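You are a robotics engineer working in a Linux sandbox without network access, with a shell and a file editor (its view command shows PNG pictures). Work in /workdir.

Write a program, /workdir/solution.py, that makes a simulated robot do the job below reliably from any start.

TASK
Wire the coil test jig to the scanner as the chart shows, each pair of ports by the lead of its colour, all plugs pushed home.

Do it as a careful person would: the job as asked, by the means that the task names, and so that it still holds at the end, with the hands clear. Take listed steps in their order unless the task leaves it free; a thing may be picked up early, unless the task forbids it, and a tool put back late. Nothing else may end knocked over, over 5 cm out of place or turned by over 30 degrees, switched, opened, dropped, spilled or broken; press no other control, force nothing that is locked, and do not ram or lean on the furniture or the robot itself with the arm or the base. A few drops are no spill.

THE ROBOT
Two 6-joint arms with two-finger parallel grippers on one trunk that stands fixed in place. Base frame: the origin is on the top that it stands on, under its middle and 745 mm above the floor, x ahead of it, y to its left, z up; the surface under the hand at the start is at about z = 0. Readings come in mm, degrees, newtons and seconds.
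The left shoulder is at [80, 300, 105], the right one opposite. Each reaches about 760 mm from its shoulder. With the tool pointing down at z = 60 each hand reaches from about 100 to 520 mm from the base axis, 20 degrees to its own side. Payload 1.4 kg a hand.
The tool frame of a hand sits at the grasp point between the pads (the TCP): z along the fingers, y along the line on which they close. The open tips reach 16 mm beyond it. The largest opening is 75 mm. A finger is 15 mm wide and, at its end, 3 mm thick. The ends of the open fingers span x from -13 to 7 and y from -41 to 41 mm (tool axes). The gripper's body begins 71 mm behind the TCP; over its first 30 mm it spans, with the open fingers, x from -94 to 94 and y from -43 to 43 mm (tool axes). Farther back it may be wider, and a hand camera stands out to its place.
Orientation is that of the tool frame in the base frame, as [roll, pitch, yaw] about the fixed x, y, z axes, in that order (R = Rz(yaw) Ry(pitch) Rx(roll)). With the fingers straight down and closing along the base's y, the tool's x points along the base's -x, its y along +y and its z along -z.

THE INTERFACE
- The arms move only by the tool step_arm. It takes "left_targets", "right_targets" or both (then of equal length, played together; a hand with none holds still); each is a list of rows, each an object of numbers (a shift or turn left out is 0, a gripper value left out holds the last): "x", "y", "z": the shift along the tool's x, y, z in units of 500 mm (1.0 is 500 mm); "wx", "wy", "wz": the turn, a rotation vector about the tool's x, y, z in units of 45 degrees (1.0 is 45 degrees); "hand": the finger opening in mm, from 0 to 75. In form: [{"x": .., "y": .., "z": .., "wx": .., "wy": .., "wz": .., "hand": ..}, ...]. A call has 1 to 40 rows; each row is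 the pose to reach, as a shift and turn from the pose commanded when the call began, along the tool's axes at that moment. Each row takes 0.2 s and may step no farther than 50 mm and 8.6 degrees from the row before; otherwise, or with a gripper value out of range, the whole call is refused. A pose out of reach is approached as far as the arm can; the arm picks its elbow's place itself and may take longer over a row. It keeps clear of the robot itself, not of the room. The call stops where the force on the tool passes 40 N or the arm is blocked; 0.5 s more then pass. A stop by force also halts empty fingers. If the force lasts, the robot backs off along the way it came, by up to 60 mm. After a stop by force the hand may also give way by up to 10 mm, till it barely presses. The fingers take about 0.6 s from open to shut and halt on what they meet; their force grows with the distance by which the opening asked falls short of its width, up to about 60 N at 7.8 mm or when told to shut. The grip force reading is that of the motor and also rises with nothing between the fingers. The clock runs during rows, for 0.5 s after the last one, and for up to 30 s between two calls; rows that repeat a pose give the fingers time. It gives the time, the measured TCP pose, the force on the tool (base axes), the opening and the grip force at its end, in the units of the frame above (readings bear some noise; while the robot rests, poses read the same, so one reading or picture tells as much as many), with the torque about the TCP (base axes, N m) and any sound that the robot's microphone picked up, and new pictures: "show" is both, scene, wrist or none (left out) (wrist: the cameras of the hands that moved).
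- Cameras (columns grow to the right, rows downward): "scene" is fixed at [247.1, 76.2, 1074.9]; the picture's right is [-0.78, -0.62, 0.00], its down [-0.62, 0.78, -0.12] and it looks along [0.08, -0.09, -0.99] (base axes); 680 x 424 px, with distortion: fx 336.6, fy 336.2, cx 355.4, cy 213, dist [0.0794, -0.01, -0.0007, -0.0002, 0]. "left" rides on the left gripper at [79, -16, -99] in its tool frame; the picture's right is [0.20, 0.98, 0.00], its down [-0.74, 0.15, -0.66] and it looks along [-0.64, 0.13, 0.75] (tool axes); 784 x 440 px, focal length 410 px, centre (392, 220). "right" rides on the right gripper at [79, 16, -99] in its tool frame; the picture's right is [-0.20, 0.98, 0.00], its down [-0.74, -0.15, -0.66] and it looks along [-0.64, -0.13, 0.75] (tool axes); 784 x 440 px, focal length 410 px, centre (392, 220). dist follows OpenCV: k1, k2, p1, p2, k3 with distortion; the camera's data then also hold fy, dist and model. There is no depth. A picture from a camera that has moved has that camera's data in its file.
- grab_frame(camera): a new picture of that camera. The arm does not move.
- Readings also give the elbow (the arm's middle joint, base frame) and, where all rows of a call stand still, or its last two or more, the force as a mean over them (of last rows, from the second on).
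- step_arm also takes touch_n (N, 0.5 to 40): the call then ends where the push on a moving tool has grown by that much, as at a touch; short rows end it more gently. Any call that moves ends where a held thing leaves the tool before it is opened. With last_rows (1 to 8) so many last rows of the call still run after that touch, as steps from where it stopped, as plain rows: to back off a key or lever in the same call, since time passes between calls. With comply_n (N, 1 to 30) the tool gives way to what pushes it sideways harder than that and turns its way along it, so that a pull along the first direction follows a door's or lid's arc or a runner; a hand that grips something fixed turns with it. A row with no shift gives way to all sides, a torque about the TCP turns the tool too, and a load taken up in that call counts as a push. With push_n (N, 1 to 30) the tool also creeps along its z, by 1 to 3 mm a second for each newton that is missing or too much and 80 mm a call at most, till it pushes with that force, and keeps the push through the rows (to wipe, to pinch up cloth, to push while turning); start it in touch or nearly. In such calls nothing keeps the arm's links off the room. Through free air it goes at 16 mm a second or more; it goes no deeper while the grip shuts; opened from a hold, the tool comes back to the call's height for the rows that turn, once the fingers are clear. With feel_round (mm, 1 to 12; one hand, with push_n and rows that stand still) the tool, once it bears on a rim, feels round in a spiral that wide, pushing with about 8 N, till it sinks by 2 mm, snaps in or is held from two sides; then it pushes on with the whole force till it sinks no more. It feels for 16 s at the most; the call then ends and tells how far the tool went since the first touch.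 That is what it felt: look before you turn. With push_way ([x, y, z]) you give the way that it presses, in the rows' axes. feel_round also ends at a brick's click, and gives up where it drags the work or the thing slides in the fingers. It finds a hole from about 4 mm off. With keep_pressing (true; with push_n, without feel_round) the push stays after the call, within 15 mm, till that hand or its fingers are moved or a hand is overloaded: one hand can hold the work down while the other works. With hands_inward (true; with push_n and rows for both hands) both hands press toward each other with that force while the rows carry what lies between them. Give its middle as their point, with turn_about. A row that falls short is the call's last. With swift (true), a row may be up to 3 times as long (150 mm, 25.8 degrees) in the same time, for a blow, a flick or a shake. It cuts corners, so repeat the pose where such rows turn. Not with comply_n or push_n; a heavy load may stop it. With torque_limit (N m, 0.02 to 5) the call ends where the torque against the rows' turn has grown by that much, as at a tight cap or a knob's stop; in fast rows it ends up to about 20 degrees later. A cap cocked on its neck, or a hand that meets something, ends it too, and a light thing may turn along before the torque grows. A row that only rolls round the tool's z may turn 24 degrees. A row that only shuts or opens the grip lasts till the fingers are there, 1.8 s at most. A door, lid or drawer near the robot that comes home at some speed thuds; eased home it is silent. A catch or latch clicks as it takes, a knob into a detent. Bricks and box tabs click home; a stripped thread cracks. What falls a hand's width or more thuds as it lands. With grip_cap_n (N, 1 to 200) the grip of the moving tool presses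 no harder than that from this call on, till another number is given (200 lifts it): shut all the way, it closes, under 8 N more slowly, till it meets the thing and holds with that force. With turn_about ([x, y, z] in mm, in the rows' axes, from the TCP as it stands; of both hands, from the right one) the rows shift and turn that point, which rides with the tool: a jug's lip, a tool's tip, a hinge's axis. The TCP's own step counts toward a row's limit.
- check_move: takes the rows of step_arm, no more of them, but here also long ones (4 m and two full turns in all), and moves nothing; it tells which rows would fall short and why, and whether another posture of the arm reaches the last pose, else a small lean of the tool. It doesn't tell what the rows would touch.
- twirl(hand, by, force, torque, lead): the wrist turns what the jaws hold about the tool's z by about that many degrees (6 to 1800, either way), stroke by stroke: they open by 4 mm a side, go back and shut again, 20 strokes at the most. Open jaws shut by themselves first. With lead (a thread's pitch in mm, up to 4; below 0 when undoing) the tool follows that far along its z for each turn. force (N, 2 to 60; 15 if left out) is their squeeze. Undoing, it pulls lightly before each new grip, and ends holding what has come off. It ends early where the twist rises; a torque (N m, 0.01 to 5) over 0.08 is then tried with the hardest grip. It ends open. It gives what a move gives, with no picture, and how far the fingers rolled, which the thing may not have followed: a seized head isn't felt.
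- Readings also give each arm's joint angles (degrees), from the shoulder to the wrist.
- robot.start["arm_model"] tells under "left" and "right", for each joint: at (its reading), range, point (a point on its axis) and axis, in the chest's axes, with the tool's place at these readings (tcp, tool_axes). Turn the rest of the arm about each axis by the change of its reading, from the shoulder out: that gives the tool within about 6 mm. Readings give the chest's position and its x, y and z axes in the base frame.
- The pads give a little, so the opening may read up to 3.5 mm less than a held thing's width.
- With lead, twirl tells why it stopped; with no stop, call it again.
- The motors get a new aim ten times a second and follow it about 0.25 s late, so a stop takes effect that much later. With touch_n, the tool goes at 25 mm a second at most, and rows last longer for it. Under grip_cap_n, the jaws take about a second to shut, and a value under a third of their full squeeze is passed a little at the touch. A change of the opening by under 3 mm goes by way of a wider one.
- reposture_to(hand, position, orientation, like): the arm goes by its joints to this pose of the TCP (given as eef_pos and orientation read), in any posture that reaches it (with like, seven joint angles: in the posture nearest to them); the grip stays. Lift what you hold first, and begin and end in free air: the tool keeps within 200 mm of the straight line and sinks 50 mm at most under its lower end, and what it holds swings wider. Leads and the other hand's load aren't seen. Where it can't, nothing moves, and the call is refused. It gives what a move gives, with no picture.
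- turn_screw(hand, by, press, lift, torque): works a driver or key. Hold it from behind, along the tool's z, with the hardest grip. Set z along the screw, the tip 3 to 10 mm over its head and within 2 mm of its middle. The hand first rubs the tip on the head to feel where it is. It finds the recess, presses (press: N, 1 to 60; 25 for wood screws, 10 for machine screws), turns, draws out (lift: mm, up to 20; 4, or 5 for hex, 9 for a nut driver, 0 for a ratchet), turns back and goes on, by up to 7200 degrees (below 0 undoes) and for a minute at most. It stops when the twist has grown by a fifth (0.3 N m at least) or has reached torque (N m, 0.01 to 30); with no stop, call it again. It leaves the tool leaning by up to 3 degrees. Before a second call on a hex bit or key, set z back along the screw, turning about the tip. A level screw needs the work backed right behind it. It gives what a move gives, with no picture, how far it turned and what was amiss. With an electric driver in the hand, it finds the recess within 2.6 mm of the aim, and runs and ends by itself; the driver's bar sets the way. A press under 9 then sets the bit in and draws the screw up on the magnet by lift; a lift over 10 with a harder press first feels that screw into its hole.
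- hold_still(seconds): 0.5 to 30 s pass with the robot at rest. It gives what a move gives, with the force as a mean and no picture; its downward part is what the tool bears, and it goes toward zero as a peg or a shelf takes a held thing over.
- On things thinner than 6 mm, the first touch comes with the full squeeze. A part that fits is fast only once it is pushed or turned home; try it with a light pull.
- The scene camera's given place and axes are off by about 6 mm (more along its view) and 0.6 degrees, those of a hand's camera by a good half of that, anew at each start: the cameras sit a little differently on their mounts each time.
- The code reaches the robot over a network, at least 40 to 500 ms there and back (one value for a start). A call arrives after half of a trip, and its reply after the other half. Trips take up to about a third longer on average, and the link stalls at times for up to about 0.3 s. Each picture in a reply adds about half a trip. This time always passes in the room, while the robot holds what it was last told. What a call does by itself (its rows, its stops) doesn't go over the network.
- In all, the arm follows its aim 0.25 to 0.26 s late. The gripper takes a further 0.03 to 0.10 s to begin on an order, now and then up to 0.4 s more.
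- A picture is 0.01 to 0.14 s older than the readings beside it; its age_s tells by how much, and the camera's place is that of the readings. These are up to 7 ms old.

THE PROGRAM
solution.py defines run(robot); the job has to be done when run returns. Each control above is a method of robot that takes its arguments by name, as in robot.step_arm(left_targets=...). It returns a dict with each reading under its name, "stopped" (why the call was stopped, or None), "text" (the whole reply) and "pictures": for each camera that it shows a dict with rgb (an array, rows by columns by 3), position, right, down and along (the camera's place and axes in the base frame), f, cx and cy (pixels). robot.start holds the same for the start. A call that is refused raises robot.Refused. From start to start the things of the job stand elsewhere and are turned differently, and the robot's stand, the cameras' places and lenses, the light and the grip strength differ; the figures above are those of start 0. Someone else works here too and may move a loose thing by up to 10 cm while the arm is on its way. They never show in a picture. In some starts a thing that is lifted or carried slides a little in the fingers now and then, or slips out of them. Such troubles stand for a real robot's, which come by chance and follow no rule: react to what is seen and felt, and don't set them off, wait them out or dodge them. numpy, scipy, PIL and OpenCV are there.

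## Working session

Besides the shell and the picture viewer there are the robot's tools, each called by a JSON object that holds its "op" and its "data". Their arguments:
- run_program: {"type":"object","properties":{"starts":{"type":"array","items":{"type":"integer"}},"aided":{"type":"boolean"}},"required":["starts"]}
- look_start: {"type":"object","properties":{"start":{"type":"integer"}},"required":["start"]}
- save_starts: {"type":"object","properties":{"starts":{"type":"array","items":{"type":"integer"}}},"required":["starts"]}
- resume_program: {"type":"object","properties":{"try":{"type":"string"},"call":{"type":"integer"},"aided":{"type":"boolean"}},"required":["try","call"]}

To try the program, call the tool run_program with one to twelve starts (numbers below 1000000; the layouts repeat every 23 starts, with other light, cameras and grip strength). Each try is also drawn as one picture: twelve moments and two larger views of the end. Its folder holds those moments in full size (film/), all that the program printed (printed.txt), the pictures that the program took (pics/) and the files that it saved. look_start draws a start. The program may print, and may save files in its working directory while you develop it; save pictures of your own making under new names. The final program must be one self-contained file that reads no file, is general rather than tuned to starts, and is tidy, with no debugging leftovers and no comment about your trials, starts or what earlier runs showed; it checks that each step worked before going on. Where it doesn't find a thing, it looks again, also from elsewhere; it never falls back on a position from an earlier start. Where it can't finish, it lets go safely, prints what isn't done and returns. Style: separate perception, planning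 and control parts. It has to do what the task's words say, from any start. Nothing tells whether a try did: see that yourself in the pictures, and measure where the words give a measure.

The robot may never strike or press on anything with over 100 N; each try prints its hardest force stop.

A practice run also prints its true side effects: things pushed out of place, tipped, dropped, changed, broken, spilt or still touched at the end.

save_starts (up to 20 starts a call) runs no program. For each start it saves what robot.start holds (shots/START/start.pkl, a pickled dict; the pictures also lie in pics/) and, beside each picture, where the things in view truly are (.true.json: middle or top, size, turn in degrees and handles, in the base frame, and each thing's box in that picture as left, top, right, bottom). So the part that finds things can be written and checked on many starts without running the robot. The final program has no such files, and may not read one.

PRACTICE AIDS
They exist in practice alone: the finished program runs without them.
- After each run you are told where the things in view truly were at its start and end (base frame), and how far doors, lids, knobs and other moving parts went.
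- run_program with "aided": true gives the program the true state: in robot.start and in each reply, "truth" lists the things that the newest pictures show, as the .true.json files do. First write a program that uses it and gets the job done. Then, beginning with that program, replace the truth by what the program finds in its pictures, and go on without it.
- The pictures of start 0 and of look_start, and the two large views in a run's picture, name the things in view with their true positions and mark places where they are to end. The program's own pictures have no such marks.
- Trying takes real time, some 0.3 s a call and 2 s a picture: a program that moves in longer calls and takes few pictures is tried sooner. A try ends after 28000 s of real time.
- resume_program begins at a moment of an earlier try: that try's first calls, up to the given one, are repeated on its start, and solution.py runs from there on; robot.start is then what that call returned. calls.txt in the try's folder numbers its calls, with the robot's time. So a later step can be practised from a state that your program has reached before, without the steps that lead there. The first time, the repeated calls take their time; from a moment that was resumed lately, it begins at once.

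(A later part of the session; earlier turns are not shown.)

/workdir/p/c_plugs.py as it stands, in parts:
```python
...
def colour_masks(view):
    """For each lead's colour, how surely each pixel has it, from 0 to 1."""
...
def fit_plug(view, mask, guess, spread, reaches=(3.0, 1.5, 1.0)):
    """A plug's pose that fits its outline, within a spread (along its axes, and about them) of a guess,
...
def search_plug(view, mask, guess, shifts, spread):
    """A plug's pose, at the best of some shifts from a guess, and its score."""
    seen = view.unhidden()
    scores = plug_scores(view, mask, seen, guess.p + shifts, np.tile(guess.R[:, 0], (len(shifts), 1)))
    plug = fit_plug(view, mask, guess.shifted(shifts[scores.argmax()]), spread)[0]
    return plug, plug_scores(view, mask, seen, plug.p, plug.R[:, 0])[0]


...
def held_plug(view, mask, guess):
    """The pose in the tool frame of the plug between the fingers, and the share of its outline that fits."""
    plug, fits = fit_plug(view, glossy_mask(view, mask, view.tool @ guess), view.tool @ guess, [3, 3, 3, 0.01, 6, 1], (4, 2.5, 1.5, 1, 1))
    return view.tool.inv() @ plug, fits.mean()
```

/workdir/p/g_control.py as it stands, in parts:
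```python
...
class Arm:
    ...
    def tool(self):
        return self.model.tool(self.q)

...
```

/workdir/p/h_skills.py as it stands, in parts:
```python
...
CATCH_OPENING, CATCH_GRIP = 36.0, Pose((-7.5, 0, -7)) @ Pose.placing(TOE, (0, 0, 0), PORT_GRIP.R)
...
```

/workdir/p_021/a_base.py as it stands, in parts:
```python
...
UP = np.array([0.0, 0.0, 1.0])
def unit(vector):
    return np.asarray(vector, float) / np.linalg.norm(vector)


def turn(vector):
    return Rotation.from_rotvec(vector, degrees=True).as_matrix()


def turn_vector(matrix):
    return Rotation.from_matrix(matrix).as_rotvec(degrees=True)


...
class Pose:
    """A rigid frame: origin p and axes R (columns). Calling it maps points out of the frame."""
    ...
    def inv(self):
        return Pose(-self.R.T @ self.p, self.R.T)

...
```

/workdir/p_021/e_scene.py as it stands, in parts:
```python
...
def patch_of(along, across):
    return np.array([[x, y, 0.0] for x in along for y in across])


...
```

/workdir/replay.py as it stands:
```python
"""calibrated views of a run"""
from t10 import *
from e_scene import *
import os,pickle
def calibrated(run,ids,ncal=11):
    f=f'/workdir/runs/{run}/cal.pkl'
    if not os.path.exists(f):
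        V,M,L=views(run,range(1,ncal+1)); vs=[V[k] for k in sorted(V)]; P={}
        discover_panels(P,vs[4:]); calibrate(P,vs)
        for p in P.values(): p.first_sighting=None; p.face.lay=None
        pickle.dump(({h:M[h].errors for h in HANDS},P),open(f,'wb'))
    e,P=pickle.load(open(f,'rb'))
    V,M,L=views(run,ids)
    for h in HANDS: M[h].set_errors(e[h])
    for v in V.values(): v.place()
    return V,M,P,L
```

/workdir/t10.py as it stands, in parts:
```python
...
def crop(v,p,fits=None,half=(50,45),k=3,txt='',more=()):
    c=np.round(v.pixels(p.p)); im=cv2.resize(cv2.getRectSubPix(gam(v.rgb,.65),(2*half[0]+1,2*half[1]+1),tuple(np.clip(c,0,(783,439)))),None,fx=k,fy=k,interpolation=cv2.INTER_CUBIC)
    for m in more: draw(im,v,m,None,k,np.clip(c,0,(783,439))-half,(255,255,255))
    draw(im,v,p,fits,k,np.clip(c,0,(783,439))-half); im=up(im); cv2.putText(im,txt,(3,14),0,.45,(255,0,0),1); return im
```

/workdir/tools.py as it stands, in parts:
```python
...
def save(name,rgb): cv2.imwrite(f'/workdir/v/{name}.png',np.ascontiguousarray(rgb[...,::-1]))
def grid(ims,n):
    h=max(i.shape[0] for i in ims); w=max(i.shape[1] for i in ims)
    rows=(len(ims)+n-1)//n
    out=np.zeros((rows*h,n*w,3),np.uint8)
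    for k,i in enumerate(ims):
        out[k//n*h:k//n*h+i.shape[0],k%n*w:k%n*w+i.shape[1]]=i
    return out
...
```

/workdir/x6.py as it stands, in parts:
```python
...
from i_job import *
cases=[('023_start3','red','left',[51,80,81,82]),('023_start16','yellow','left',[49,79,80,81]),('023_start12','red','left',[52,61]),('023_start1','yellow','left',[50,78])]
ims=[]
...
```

View /workdir/v/a.png

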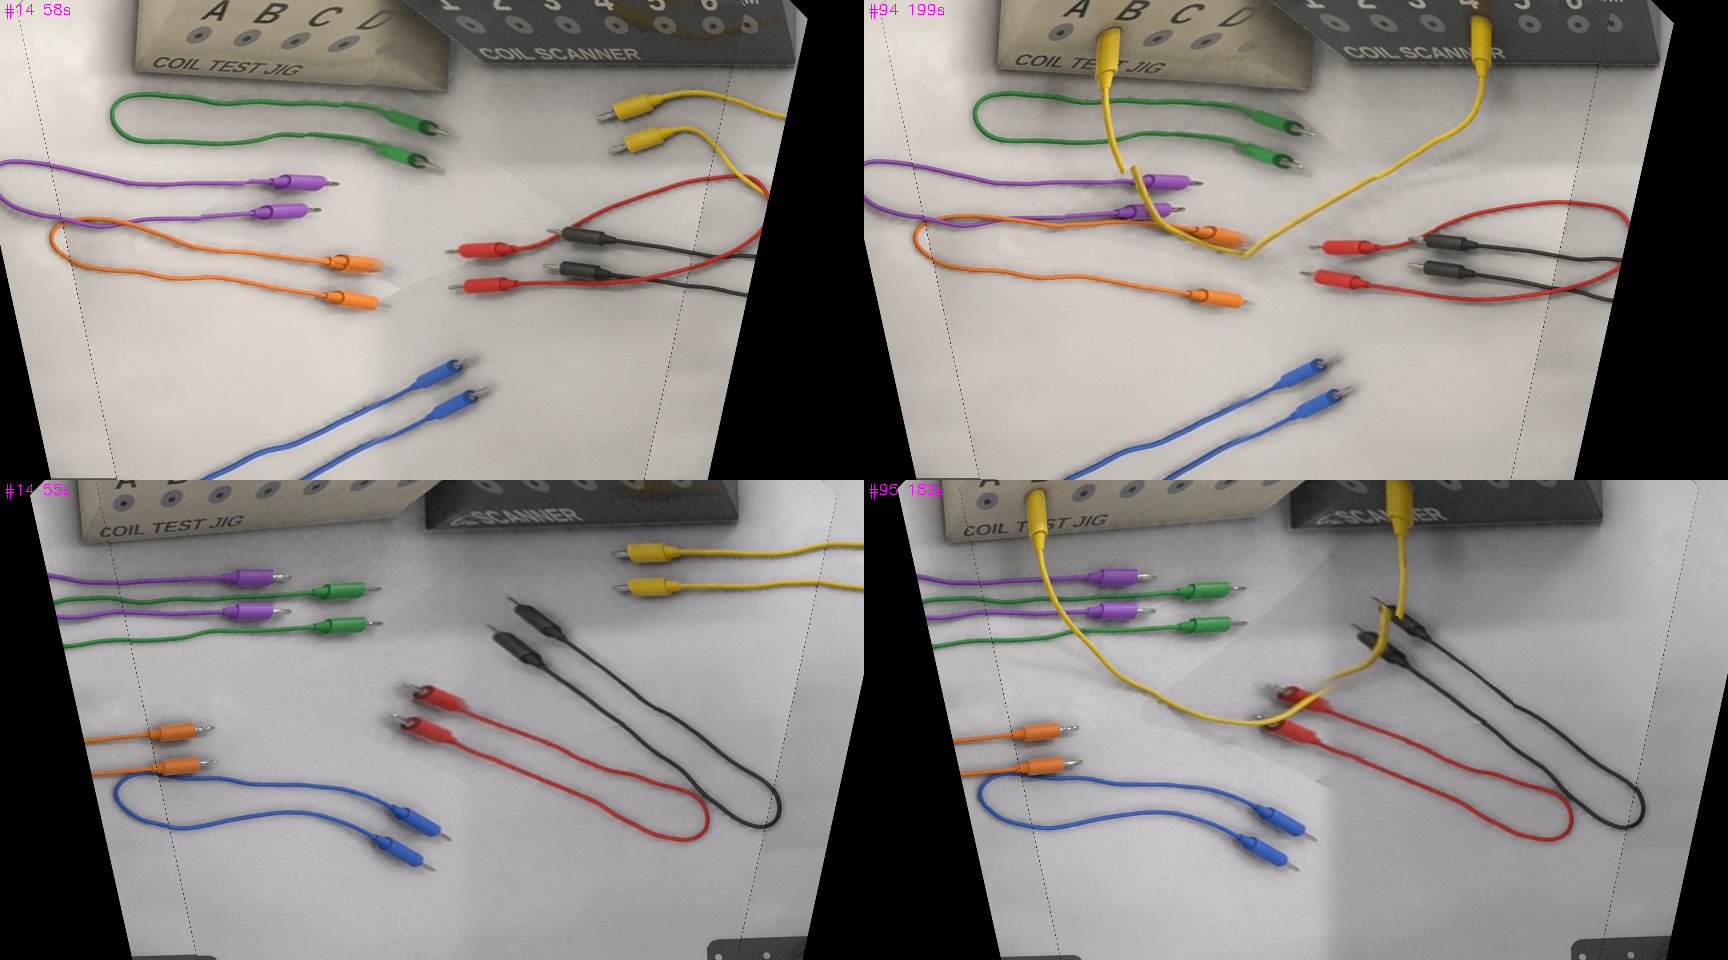

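```bash
cd /workdir; export OMP_NUM_THREADS=1; cat > x7.py <<'E'
from replay import *
from i_job import *
cases=[('023_start3','red','left',43,[44,45,46,47,49],81,(269.2,52.3,102.8)),('023_start16','yellow','left',41,[44,45,46,47],81,(267.1,49.9,107.1)),('023_start12','red','left',46,[47,48,49,50],61,(266.3,49.7,109.3)),('023_start1','yellow','left',44,[45,46,47,48],79,(270.8,55.8,106.7))]
ims=[]
for run,c,h,s,ids,fin,g in cases:
    V,M,P,L=calibrated(run,[s,fin]+ids); guess=Pose(g,turn(UP*72)@turn([0,90,0])); v=V[s,h]
    plug,sc=search_plug(v,colour_masks(v)[c],guess,patch_of(range(-100, 61, 3), range(-60, 61, 2)) @ guess.R.T,[4,4,10,.01,1,8])
    print(run,'side',guess.inv()(plug.p),turn_vector(guess.R.T@plug.R),sc); ray=unit(plug.p-v.camera.p); v=V[ids[0],h]
    shifts = np.array([ray * depth + plug.R[:, 1] * across for depth in range(-40, 41, 2) for across in range(-20, 21, 2)])
    plug,sc=search_plug(v,colour_masks(v)[c],plug,shifts,[1,4,4,.01,5,3]); print('   above',guess.inv()(plug.p),turn_vector(guess.R.T@plug.R),sc); ims.append(crop(v,plug,None,(40,40),4))
    for i in ids[1:]:
        v=V[i,h]; m=colour_masks(v)[c]
        sh=patch_of(range(-6,7),range(-6,7))[:,[2,0,1]]@plug.R.T
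        p2,f=fit_plug(v,m,plug,[.3,4,4,.01,.2,.2],(4,2.5,1.5,1)); print('   ',guess.inv()(p2.p),f.mean().round(2)); ims.append(crop(v,p2,f,(40,40),4)); plug=p2
    if len(ids)<5: ims.append(ims[-1]*0)
    seen=v.tool.inv()@plug
    v=V[fin,h]; held,sh=held_plug(v,colour_masks(v)[c],CATCH_GRIP.inv())
    print('   seen',(CATCH_GRIP@seen).p,turn_vector((CATCH_GRIP@seen).R),'held',(CATCH_GRIP@held).p,turn_vector((CATCH_GRIP@held).R),round(sh,2)); ims.append(crop(v,v.tool@held,None,(40,40),4))
save('a',grid(ims,6))
E
python x7.py; grep -h "home" runs/021_start*/dev.txt | grep fill | awk '{print $2,$3,$5,$7,$8,$9,$10,$11,$12}' | sort | uniq | head -70 | paste - - 
```

```text
023_start3 side [-5.96 10.97 -5.16] [-0.    0.08  0.2 ] 0.99808985
   above [-11.05  16.18   4.38] [-0.    0.81  1.88] 0.86286116
    [-10.96  16.47   3.28] 0.91
    [-10.94  16.06   3.6 ] 0.84
    [-10.79  16.22   3.42] 0.62
    [-10.7   16.1    3.43] 0.62
   seen [0.44 0.4  1.41] [-0.97 -0.24  1.48] held [-0.85  0.19  2.05] [-0.   -1.54  0.29] 0.44
023_start16 side [-14.46   2.78 -14.7 ] [ 0.    0.42 -0.92] 0.9199109
   above [-19.35   3.1   -3.86] [0.01 0.7  0.56] 0.8777672
    [-19.31   2.92  -4.37] 0.91
    [-19.44   3.27  -4.8 ] 0.84
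    [-19.56   3.03  -4.65] 0.88
   seen [-2.75  0.96  0.34] [-0.9  -0.85  0.43] held [-3.76  0.16  0.73] [-0.   -1.67  0.55] 0.44
023_start12 side [-18.09   5.75 -11.63] [ 0.    0.53 -5.5 ] 1.0128567
   above [-21.23   8.67  -5.15] [ 0.16  3.85 -4.81] 0.8646917
    [-21.14   8.45  -5.56] 0.91
    [-20.99   7.62  -5.09] 0.75
    [-20.8    7.61  -5.07] 0.59
   seen [-2.27 -0.46  1.46] [-1.    3.83 -5.04] held [-2.56 -0.06  2.14] [0.   1.94 0.51] 0.53
023_start1 side [-8.67 17.54  2.05] [ 0.    0.76 -9.63] 0.9923077
   above [-13.1   20.9    7.82] [ 0.25  3.68 -9.47] 0.8774569
    [-13.31  20.87   6.98] 0.91
    [-13.28  20.9    6.66] 0.91
    [-13.29  20.5    6.79] 0.91
   seen [-3.86  2.47 -4.41] [-0.82  3.59 -9.46] held [-5.02 -0.31 -4.15] [0.   2.2  0.96] 0.59
jig black 0.02 0.06 [-3.9 0.1 -0.3]  	jig black 0.02 0.12 [-3.8 1.3 -1.3]  
jig black 0.02 0.19 [-3.6 1.1 -1.2]  	jig black 0.03 0.09 [-4.5 -0.4 -0.2]  
jig black 0.03 0.19 [-5.3 -0.7 0.1]  	jig black 0.04 0.12 [-7.3 0.2 0.1]  
jig black 0.94 0.56 [ 1.2 -0.1 0.2] 	jig blue 0.00 0.00 [0. 0. 0.]  
jig blue 1.00 0.53 [0.8 0.2 0.3]  	jig blue 1.00 0.56 [ 1.6 -0.1 0. ]
jig blue 1.00 0.84 [1. 0.3 0.1]  	jig green 0.00 0.00 [0. 0. 0.]  
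jig green 1.00 0.84 [ 3.3 -0.4 -1.3] 	jig green 1.00 0.88 [ 2.4 -0.3 -0.6] 
jig green 1.00 0.88 [ 3. -0.3 -0.8] 	jig orange 0.72 0.69 [ 1.9 -0.4 -0. ]
jig orange 0.78 0.78 [ 1.5 -0.3 0.3] 	jig orange 1.00 0.78 [-0. 0.6 1.8]  
jig orange 1.00 0.84 [0.8 0. 1.3]  	jig orange 1.00 0.84 [1.6 0. 0.3]  
jig purple 0.93 0.62 [ 2.1 -0.7 -0.6] 	jig purple 0.98 0.56 [ 2.6 -0.5 -0.5] 
jig purple 0.99 0.81 [ 1.2 -0.6 -0.2] 	jig purple 1.00 0.69 [ 2. 0.1 -0.3] 
jig purple 1.00 0.81 [ 1.9 -0.5 -0.6] 	jig purple 1.00 0.81 [ 2. -0.1 -0.2] 
jig purple 1.00 0.88 [ 1.9 -0.6 -0.3] 	jig red 0.00 0.00 [0. 0. 0.]  
jig red 1.00 0.78 [ 2.3 0.3 -0.5] 	jig red 1.00 0.91 [ 1.9 0.1 -0.1] 
jig red 1.00 0.91 [ 2.4 0.9 -0.7] 	jig yellow 1.00 0.72 [ 1. -0. 0.5] 
jig yellow 1.00 0.81 [ 0.3 -0.3 1.2] 	jig yellow 1.00 0.88 [ 0.1 -0.4 0.8] 
scanner black 0.80 0.09 [-3.5 0.1 -0.3]  	scanner black 0.82 0.25 [-4.8 1.3 -0.8]  
scanner black 0.86 0.12 [-3.8 -0.7 0.4]  	scanner blue 0.00 0.00 [0. 0. 0.]  
scanner blue 1.00 0.75 [-0.5 -0.3 1.2]  	scanner blue 1.00 0.88 [ 1.6 0.3 -0.3] 
scanner blue 1.00 0.88 [ 1.7 0. -0.2] 	scanner blue 1.00 0.88 [0.9 0. 0.1]  
scanner green 1.00 0.84 [ 1.1 0.1 -0.4] 	scanner green 1.00 0.88 [ 1.5 0.2 -0.1] 
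scanner green 1.00 0.91 [ 0.5 -0.2 -0.4] 	scanner orange 1.00 0.59 [-0.2 0.3 0.4]  
scanner orange 1.00 0.69 [0.6 0. 0.6]  	scanner orange 1.00 0.88 [-0.2 -0.4 0.9]  
scanner purple 1.00 0.88 [-1.3 0.2 0.2]  	scanner purple 1.00 0.88 [0.7 0.5 0.4]  
scanner purple 1.00 0.91 [-0.8 -0. -0.1]  	scanner red 0.00 0.00 [0. 0. 0.]  
scanner red 1.00 0.53 [0.6 0.3 0.6]  	scanner red 1.00 0.81 [0.8 0.1 0.4]  
scanner red 1.00 0.81 [1. 0.1 0.3]  	scanner yellow 1.00 0.72 [ 0.7 0.3 -0.1] 
scanner yellow 1.00 0.78 [-0. -0.1 0.5]  	
```

View /workdir/v/a.png

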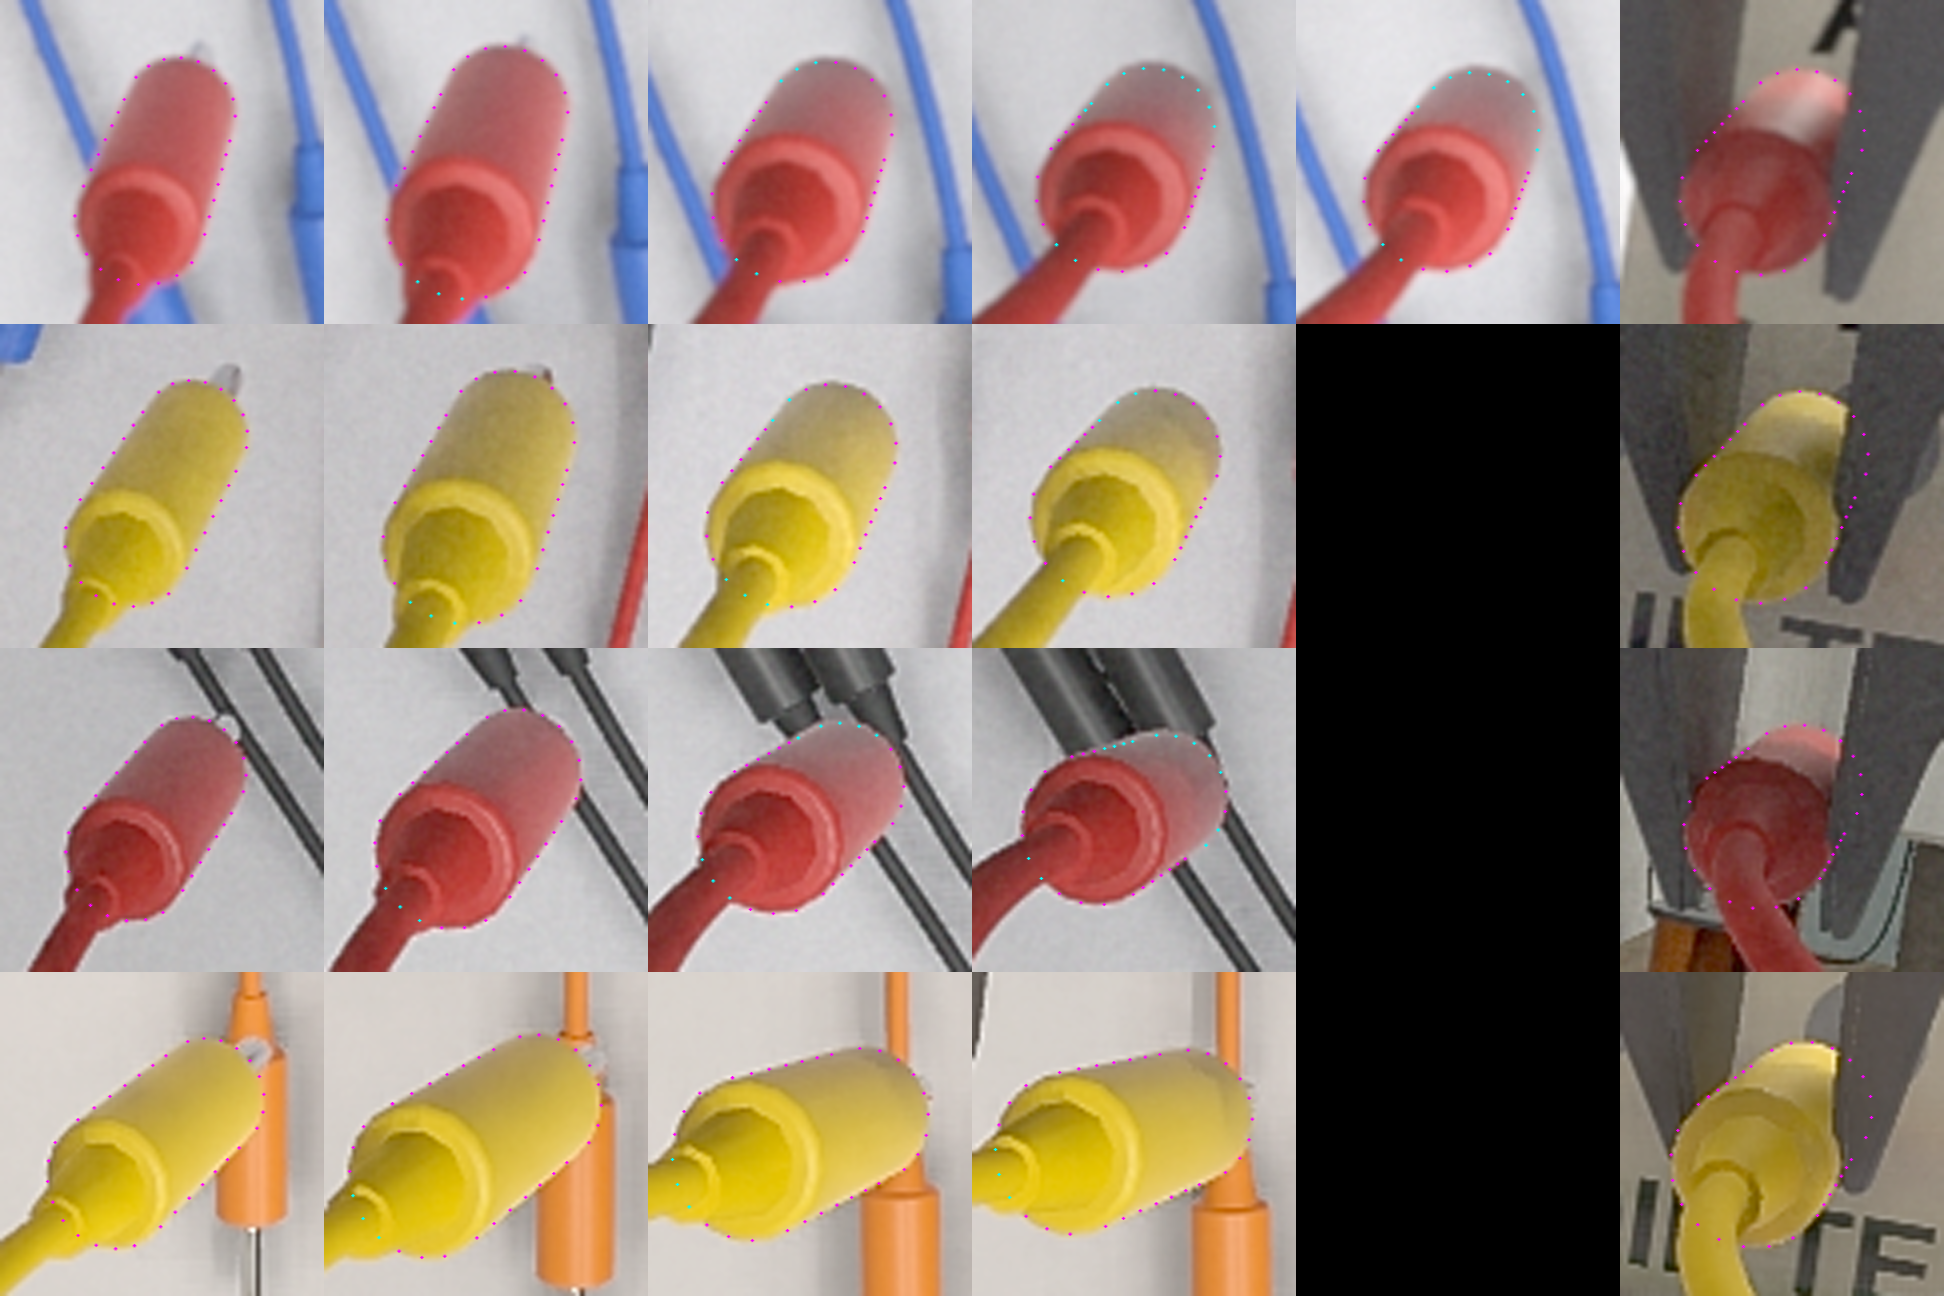

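```bash
cd /workdir; wc -l p/*.py; cat build.py; cat p/a_base.py
```

```text
   222 p/a_base.py
   326 p/b_panel.py
   186 p/c_plugs.py
    72 p/d_chart.py
   157 p/e_scene.py
   333 p/f_plan.py
   178 p/g_control.py
   409 p/h_skills.py
   179 p/i_job.py
    43 p/j_exp.py
  2105 total
import sys,glob,re
dev='dev' in sys.argv
out=[]
for f in sorted(glob.glob('/workdir/p/?_*.py')):
    for l in open(f):
        if re.match(r'from [a-z]_\w+ import \*',l): continue
        if l.rstrip().endswith('#dev') and not dev: continue
        out.append(l)
s=''.join(out)
s=re.sub(r'\n{4,}','\n\n\n',s); s=re.sub(r'\n\n\n+(    )',r'\n\n\1',s)
for a in sys.argv[1:]:
    if '=' in a: s+=a+'\n'
open('/workdir/solution.py','w').write(s); compile(s,'solution.py','exec'); print(len(s.splitlines()),'lines')
"""Wires the coil test jig to the scanner as the wiring chart shows.

Parts: geometry, perception, planning, control and the job. Lengths are in mm, angles in
degrees and forces in N; places are in the base frame unless a name says otherwise.
"""
import collections
import contextlib
import itertools

import cv2
import numpy as np
from scipy.optimize import linear_sum_assignment
from scipy.spatial.transform import Rotation

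cv2.setNumThreads(1)

HANDS = ("left", "right")
SIDE = {"left": 1, "right": -1}

# A plug, along its axis from the middle of the barrel toward the pin.
BARREL_RADIUS, BARREL_HALF = 6.2, 14.5
CONE_END, PIN_END = -24.5, 31.5
CABLE_RADIUS, CABLE_LENGTH = 2.0, 480.0

# A front panel. Its frame lies in the middle port, with x into the box and z up.
PORT_HEIGHT, PORT_PITCH, PORT_COUNT = 42.0, 34.0, 7
PORTS = np.array([[0.0, PORT_PITCH * (3 - k), 0.0] for k in range(PORT_COUNT)])
LABEL_RISE = 19.5
BOX_HALF_WIDTH, BOX_DEPTH = 130.0, 105.0
BOX_HEIGHT = {"jig": 88.0, "scanner": 115.0}

# The gripper, in its tool frame. The toe is the corner of the fingertip that the camera sees.
TOE = np.array([7.0, 0.0, 15.0])
FINGER_SECTIONS = [(15, -4, 3), (-3, -19, 7), (-22, -38, 13), (-36, -56, 19), (-45, -75, 24), (-49, -94, 26), (-71, -94, 26)]
"""Sections of a finger: z, the x of its front edge and its thickness. The rear edge is straight."""


class Trouble(Exception):
    """A step did not work; the job may try it again in another way."""


class FellShort(Trouble):
    """An arm did not get to where it was sent."""


class Bumped(Trouble):
    """A move was stopped by the force on the tool."""


class NotThere(Trouble):
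    """A closer look shows no plug where one was seen."""


# ---------------------------------------------------------------------------------------------
# Geometry
# ---------------------------------------------------------------------------------------------

UP = np.array([0.0, 0.0, 1.0])


def unit(vector):
    return np.asarray(vector, float) / np.linalg.norm(vector)


def turn(vector):
    return Rotation.from_rotvec(vector, degrees=True).as_matrix()


def turn_vector(matrix):
    return Rotation.from_matrix(matrix).as_rotvec(degrees=True)


def wrap(angle):
    return (angle + 180) % 360 - 180


def heading_of(direction):
    return np.degrees(np.arctan2(direction[1], direction[0]))


def tool_axes(heading, tilt, roll=0.0):
    """Fingers tilted forward from straight down, facing a heading and rolled about it."""
    return Rotation.from_euler("ZXY", [heading, roll, 180 - tilt], degrees=True).as_matrix()


def robust_fit(misses, spread, start=None, rounds=4, outlier=2.0):
    """Parameters, expected within a spread of zero, that make the misses (in units of their noise) small."""
    spread = np.asarray(spread, float)
    x = np.zeros(len(spread)) if start is None else start / spread
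    for _ in range(rounds):
        now = misses(x * spread)
        J = np.column_stack([(misses((x + nudge) * spread) - now) / 1e-4 for nudge in np.eye(len(x)) * 1e-4])
        weights = np.ones(len(now))
        for _ in range(6):
            step = np.linalg.solve(J.T * weights @ J + np.eye(len(x)), -J.T * weights @ now - x)
            weights = 1 / (1 + ((now + J @ step) / outlier) ** 2)
        x = x + step
    return x * spread


class Pose:
    """A rigid frame: origin p and axes R (columns). Calling it maps points out of the frame."""

    def __init__(self, p=(0, 0, 0), R=None):
        self.p = np.array(p, float)
        self.R = np.eye(3) if R is None else np.array(R, float)

    @staticmethod
    def level(x, y, z, heading):
        return Pose((x, y, z), turn([0, 0, heading]))

    @staticmethod
    def placing(own_point, at, R):
        """The frame with axes R that has one of its own points at a given place."""
        return Pose(np.asarray(at, float) - R @ own_point, R)

    @property
    def heading(self):
        return heading_of(self.R[:, 0])

    def __matmul__(self, other):
        return Pose(self.p + self.R @ other.p, self.R @ other.R)

    def __call__(self, points):
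        return np.asarray(points, float) @ self.R.T + self.p

    def inv(self):
        return Pose(-self.R.T @ self.p, self.R.T)

    def shifted(self, by):
        return Pose(self.p + by, self.R)

    def nudged(self, change):
        """Shifted and turned by six numbers, along and about its own axes."""
        return self @ Pose(change[:3], turn(change[3:]))

    def steps_to(self, other, length, angle):
        """Evenly spaced poses up to the other one, at most so far apart."""
        shift, swing = other.p - self.p, turn_vector(self.R.T @ other.R)
        count = int(np.ceil(max(np.linalg.norm(shift) / length, np.linalg.norm(swing) / angle, 1e-6)))
        shares = np.arange(1, count + 1) / count
        return [Pose(self.p + s * shift, self.R @ R) for s, R in zip(shares, turn(np.outer(shares, swing)))]


class Chain:
    """Kinematics of one arm, from the model that the robot reports."""

    def __init__(self, model, chest):
        self.used = [j for j, axis in enumerate(model["axis"]) if np.any(axis)]
        self.at, self.limits, points, axes = (np.array(model[key], float)[self.used] for key in ("at", "range", "point", "axis"))
        self.axes = axes / np.linalg.norm(axes, axis=1, keepdims=True)
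        self.points = points + chest
        self.tool = Pose(np.add(model["tcp"], chest), Rotation.from_matrix(np.transpose(model["tool_axes"])).as_matrix())

    def frames(self, q):
        """The tool's pose, each joint's axis and a point on each axis."""
        R, p = np.eye(3), np.zeros(3)
        axes, points = np.empty((6, 3)), np.empty((6, 3))
        for j, swing in enumerate(turn(self.axes * (q - self.at)[:, None])):
            axes[j], points[j] = R @ self.axes[j], R @ self.points[j] + p
            R = R @ swing
            p = points[j] - R @ self.points[j]
        return Pose(p, R) @ self.tool, axes, points

    def forward(self, q):
        return self.frames(q)[0]

    def jacobian(self, q, own_point=(0, 0, 0)):
        """Shift of a point of the tool, and the tool's turn, for each degree of each joint."""
        tool, axes, points = self.frames(q)
        return np.vstack([np.radians(np.cross(axes, tool(own_point) - points)).T, axes.T])

    def inverse(self, pose, seed):
        """Joint angles for a pose, or None where there are none near the seed."""
        q = np.array(seed, float)
        for _ in range(25):
            now, axes, points = self.frames(q)
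            miss = np.r_[pose.p - now.p, 3 * turn_vector(pose.R @ now.R.T)]
            if np.abs(miss).max() < 0.01:
                return q
            J = np.vstack([np.radians(np.cross(axes, now.p - points)).T, 3 * axes.T])
            step = np.linalg.solve(J.T @ J + 1e-3 * np.eye(6), J.T @ miss)
            q += step / max(1.0, np.abs(step).max() / 30)
        return None

    def margin(self, q):
        """How far the joints are from their limits."""
        return -np.inf if q is None else min((q - self.limits[:, 0]).min(), (self.limits[:, 1] - q).min())


class ArmModel:
    """Where hand and camera truly are: the chain with calibrated joint offsets, joint gains and camera mount."""

    SPREAD = np.repeat([2.2, 0.02, 2.2, 0.25], [6, 6, 3, 3])
    MID_POSTURE = np.array([0, 10, 95, 50, 90, 0])

    def __init__(self, chain, mount):
        self.chain, self.given_mount = chain, mount
        self.set_errors(np.zeros(len(self.SPREAD)))

    def set_errors(self, errors):
        self.errors, self.gains, self.mount = errors, 1 + errors[6:12], self.given_mount.nudged(errors[12:])
        self.offsets = errors[:6] - errors[6:12] * self.MID_POSTURE

    def tool(self, q):
        return self.chain.forward(q * self.gains + self.offsets)

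    def joints(self, tool, seed):
        q = self.chain.inverse(tool, seed * self.gains + self.offsets)
        return None if q is None else (q - self.offsets) / self.gains


def finger_solids(opening):
    """Corners of the convex parts of both fingers in the tool frame, from the tips up."""
    fingers = [finger_corners(opening, side) for side in (1, -1)]
    return [np.vstack(finger[k:k + 2]) for k in range(len(FINGER_SECTIONS) - 1) for finger in fingers]


def finger_corners(opening, side):
    """Corners of one finger in the tool frame, section by section."""
    return np.array([[[x, side * (opening / 2 + y), z] for x in (TOE[0], front) for y in (0, thickness)]
                     for z, front, thickness in FINGER_SECTIONS])
```

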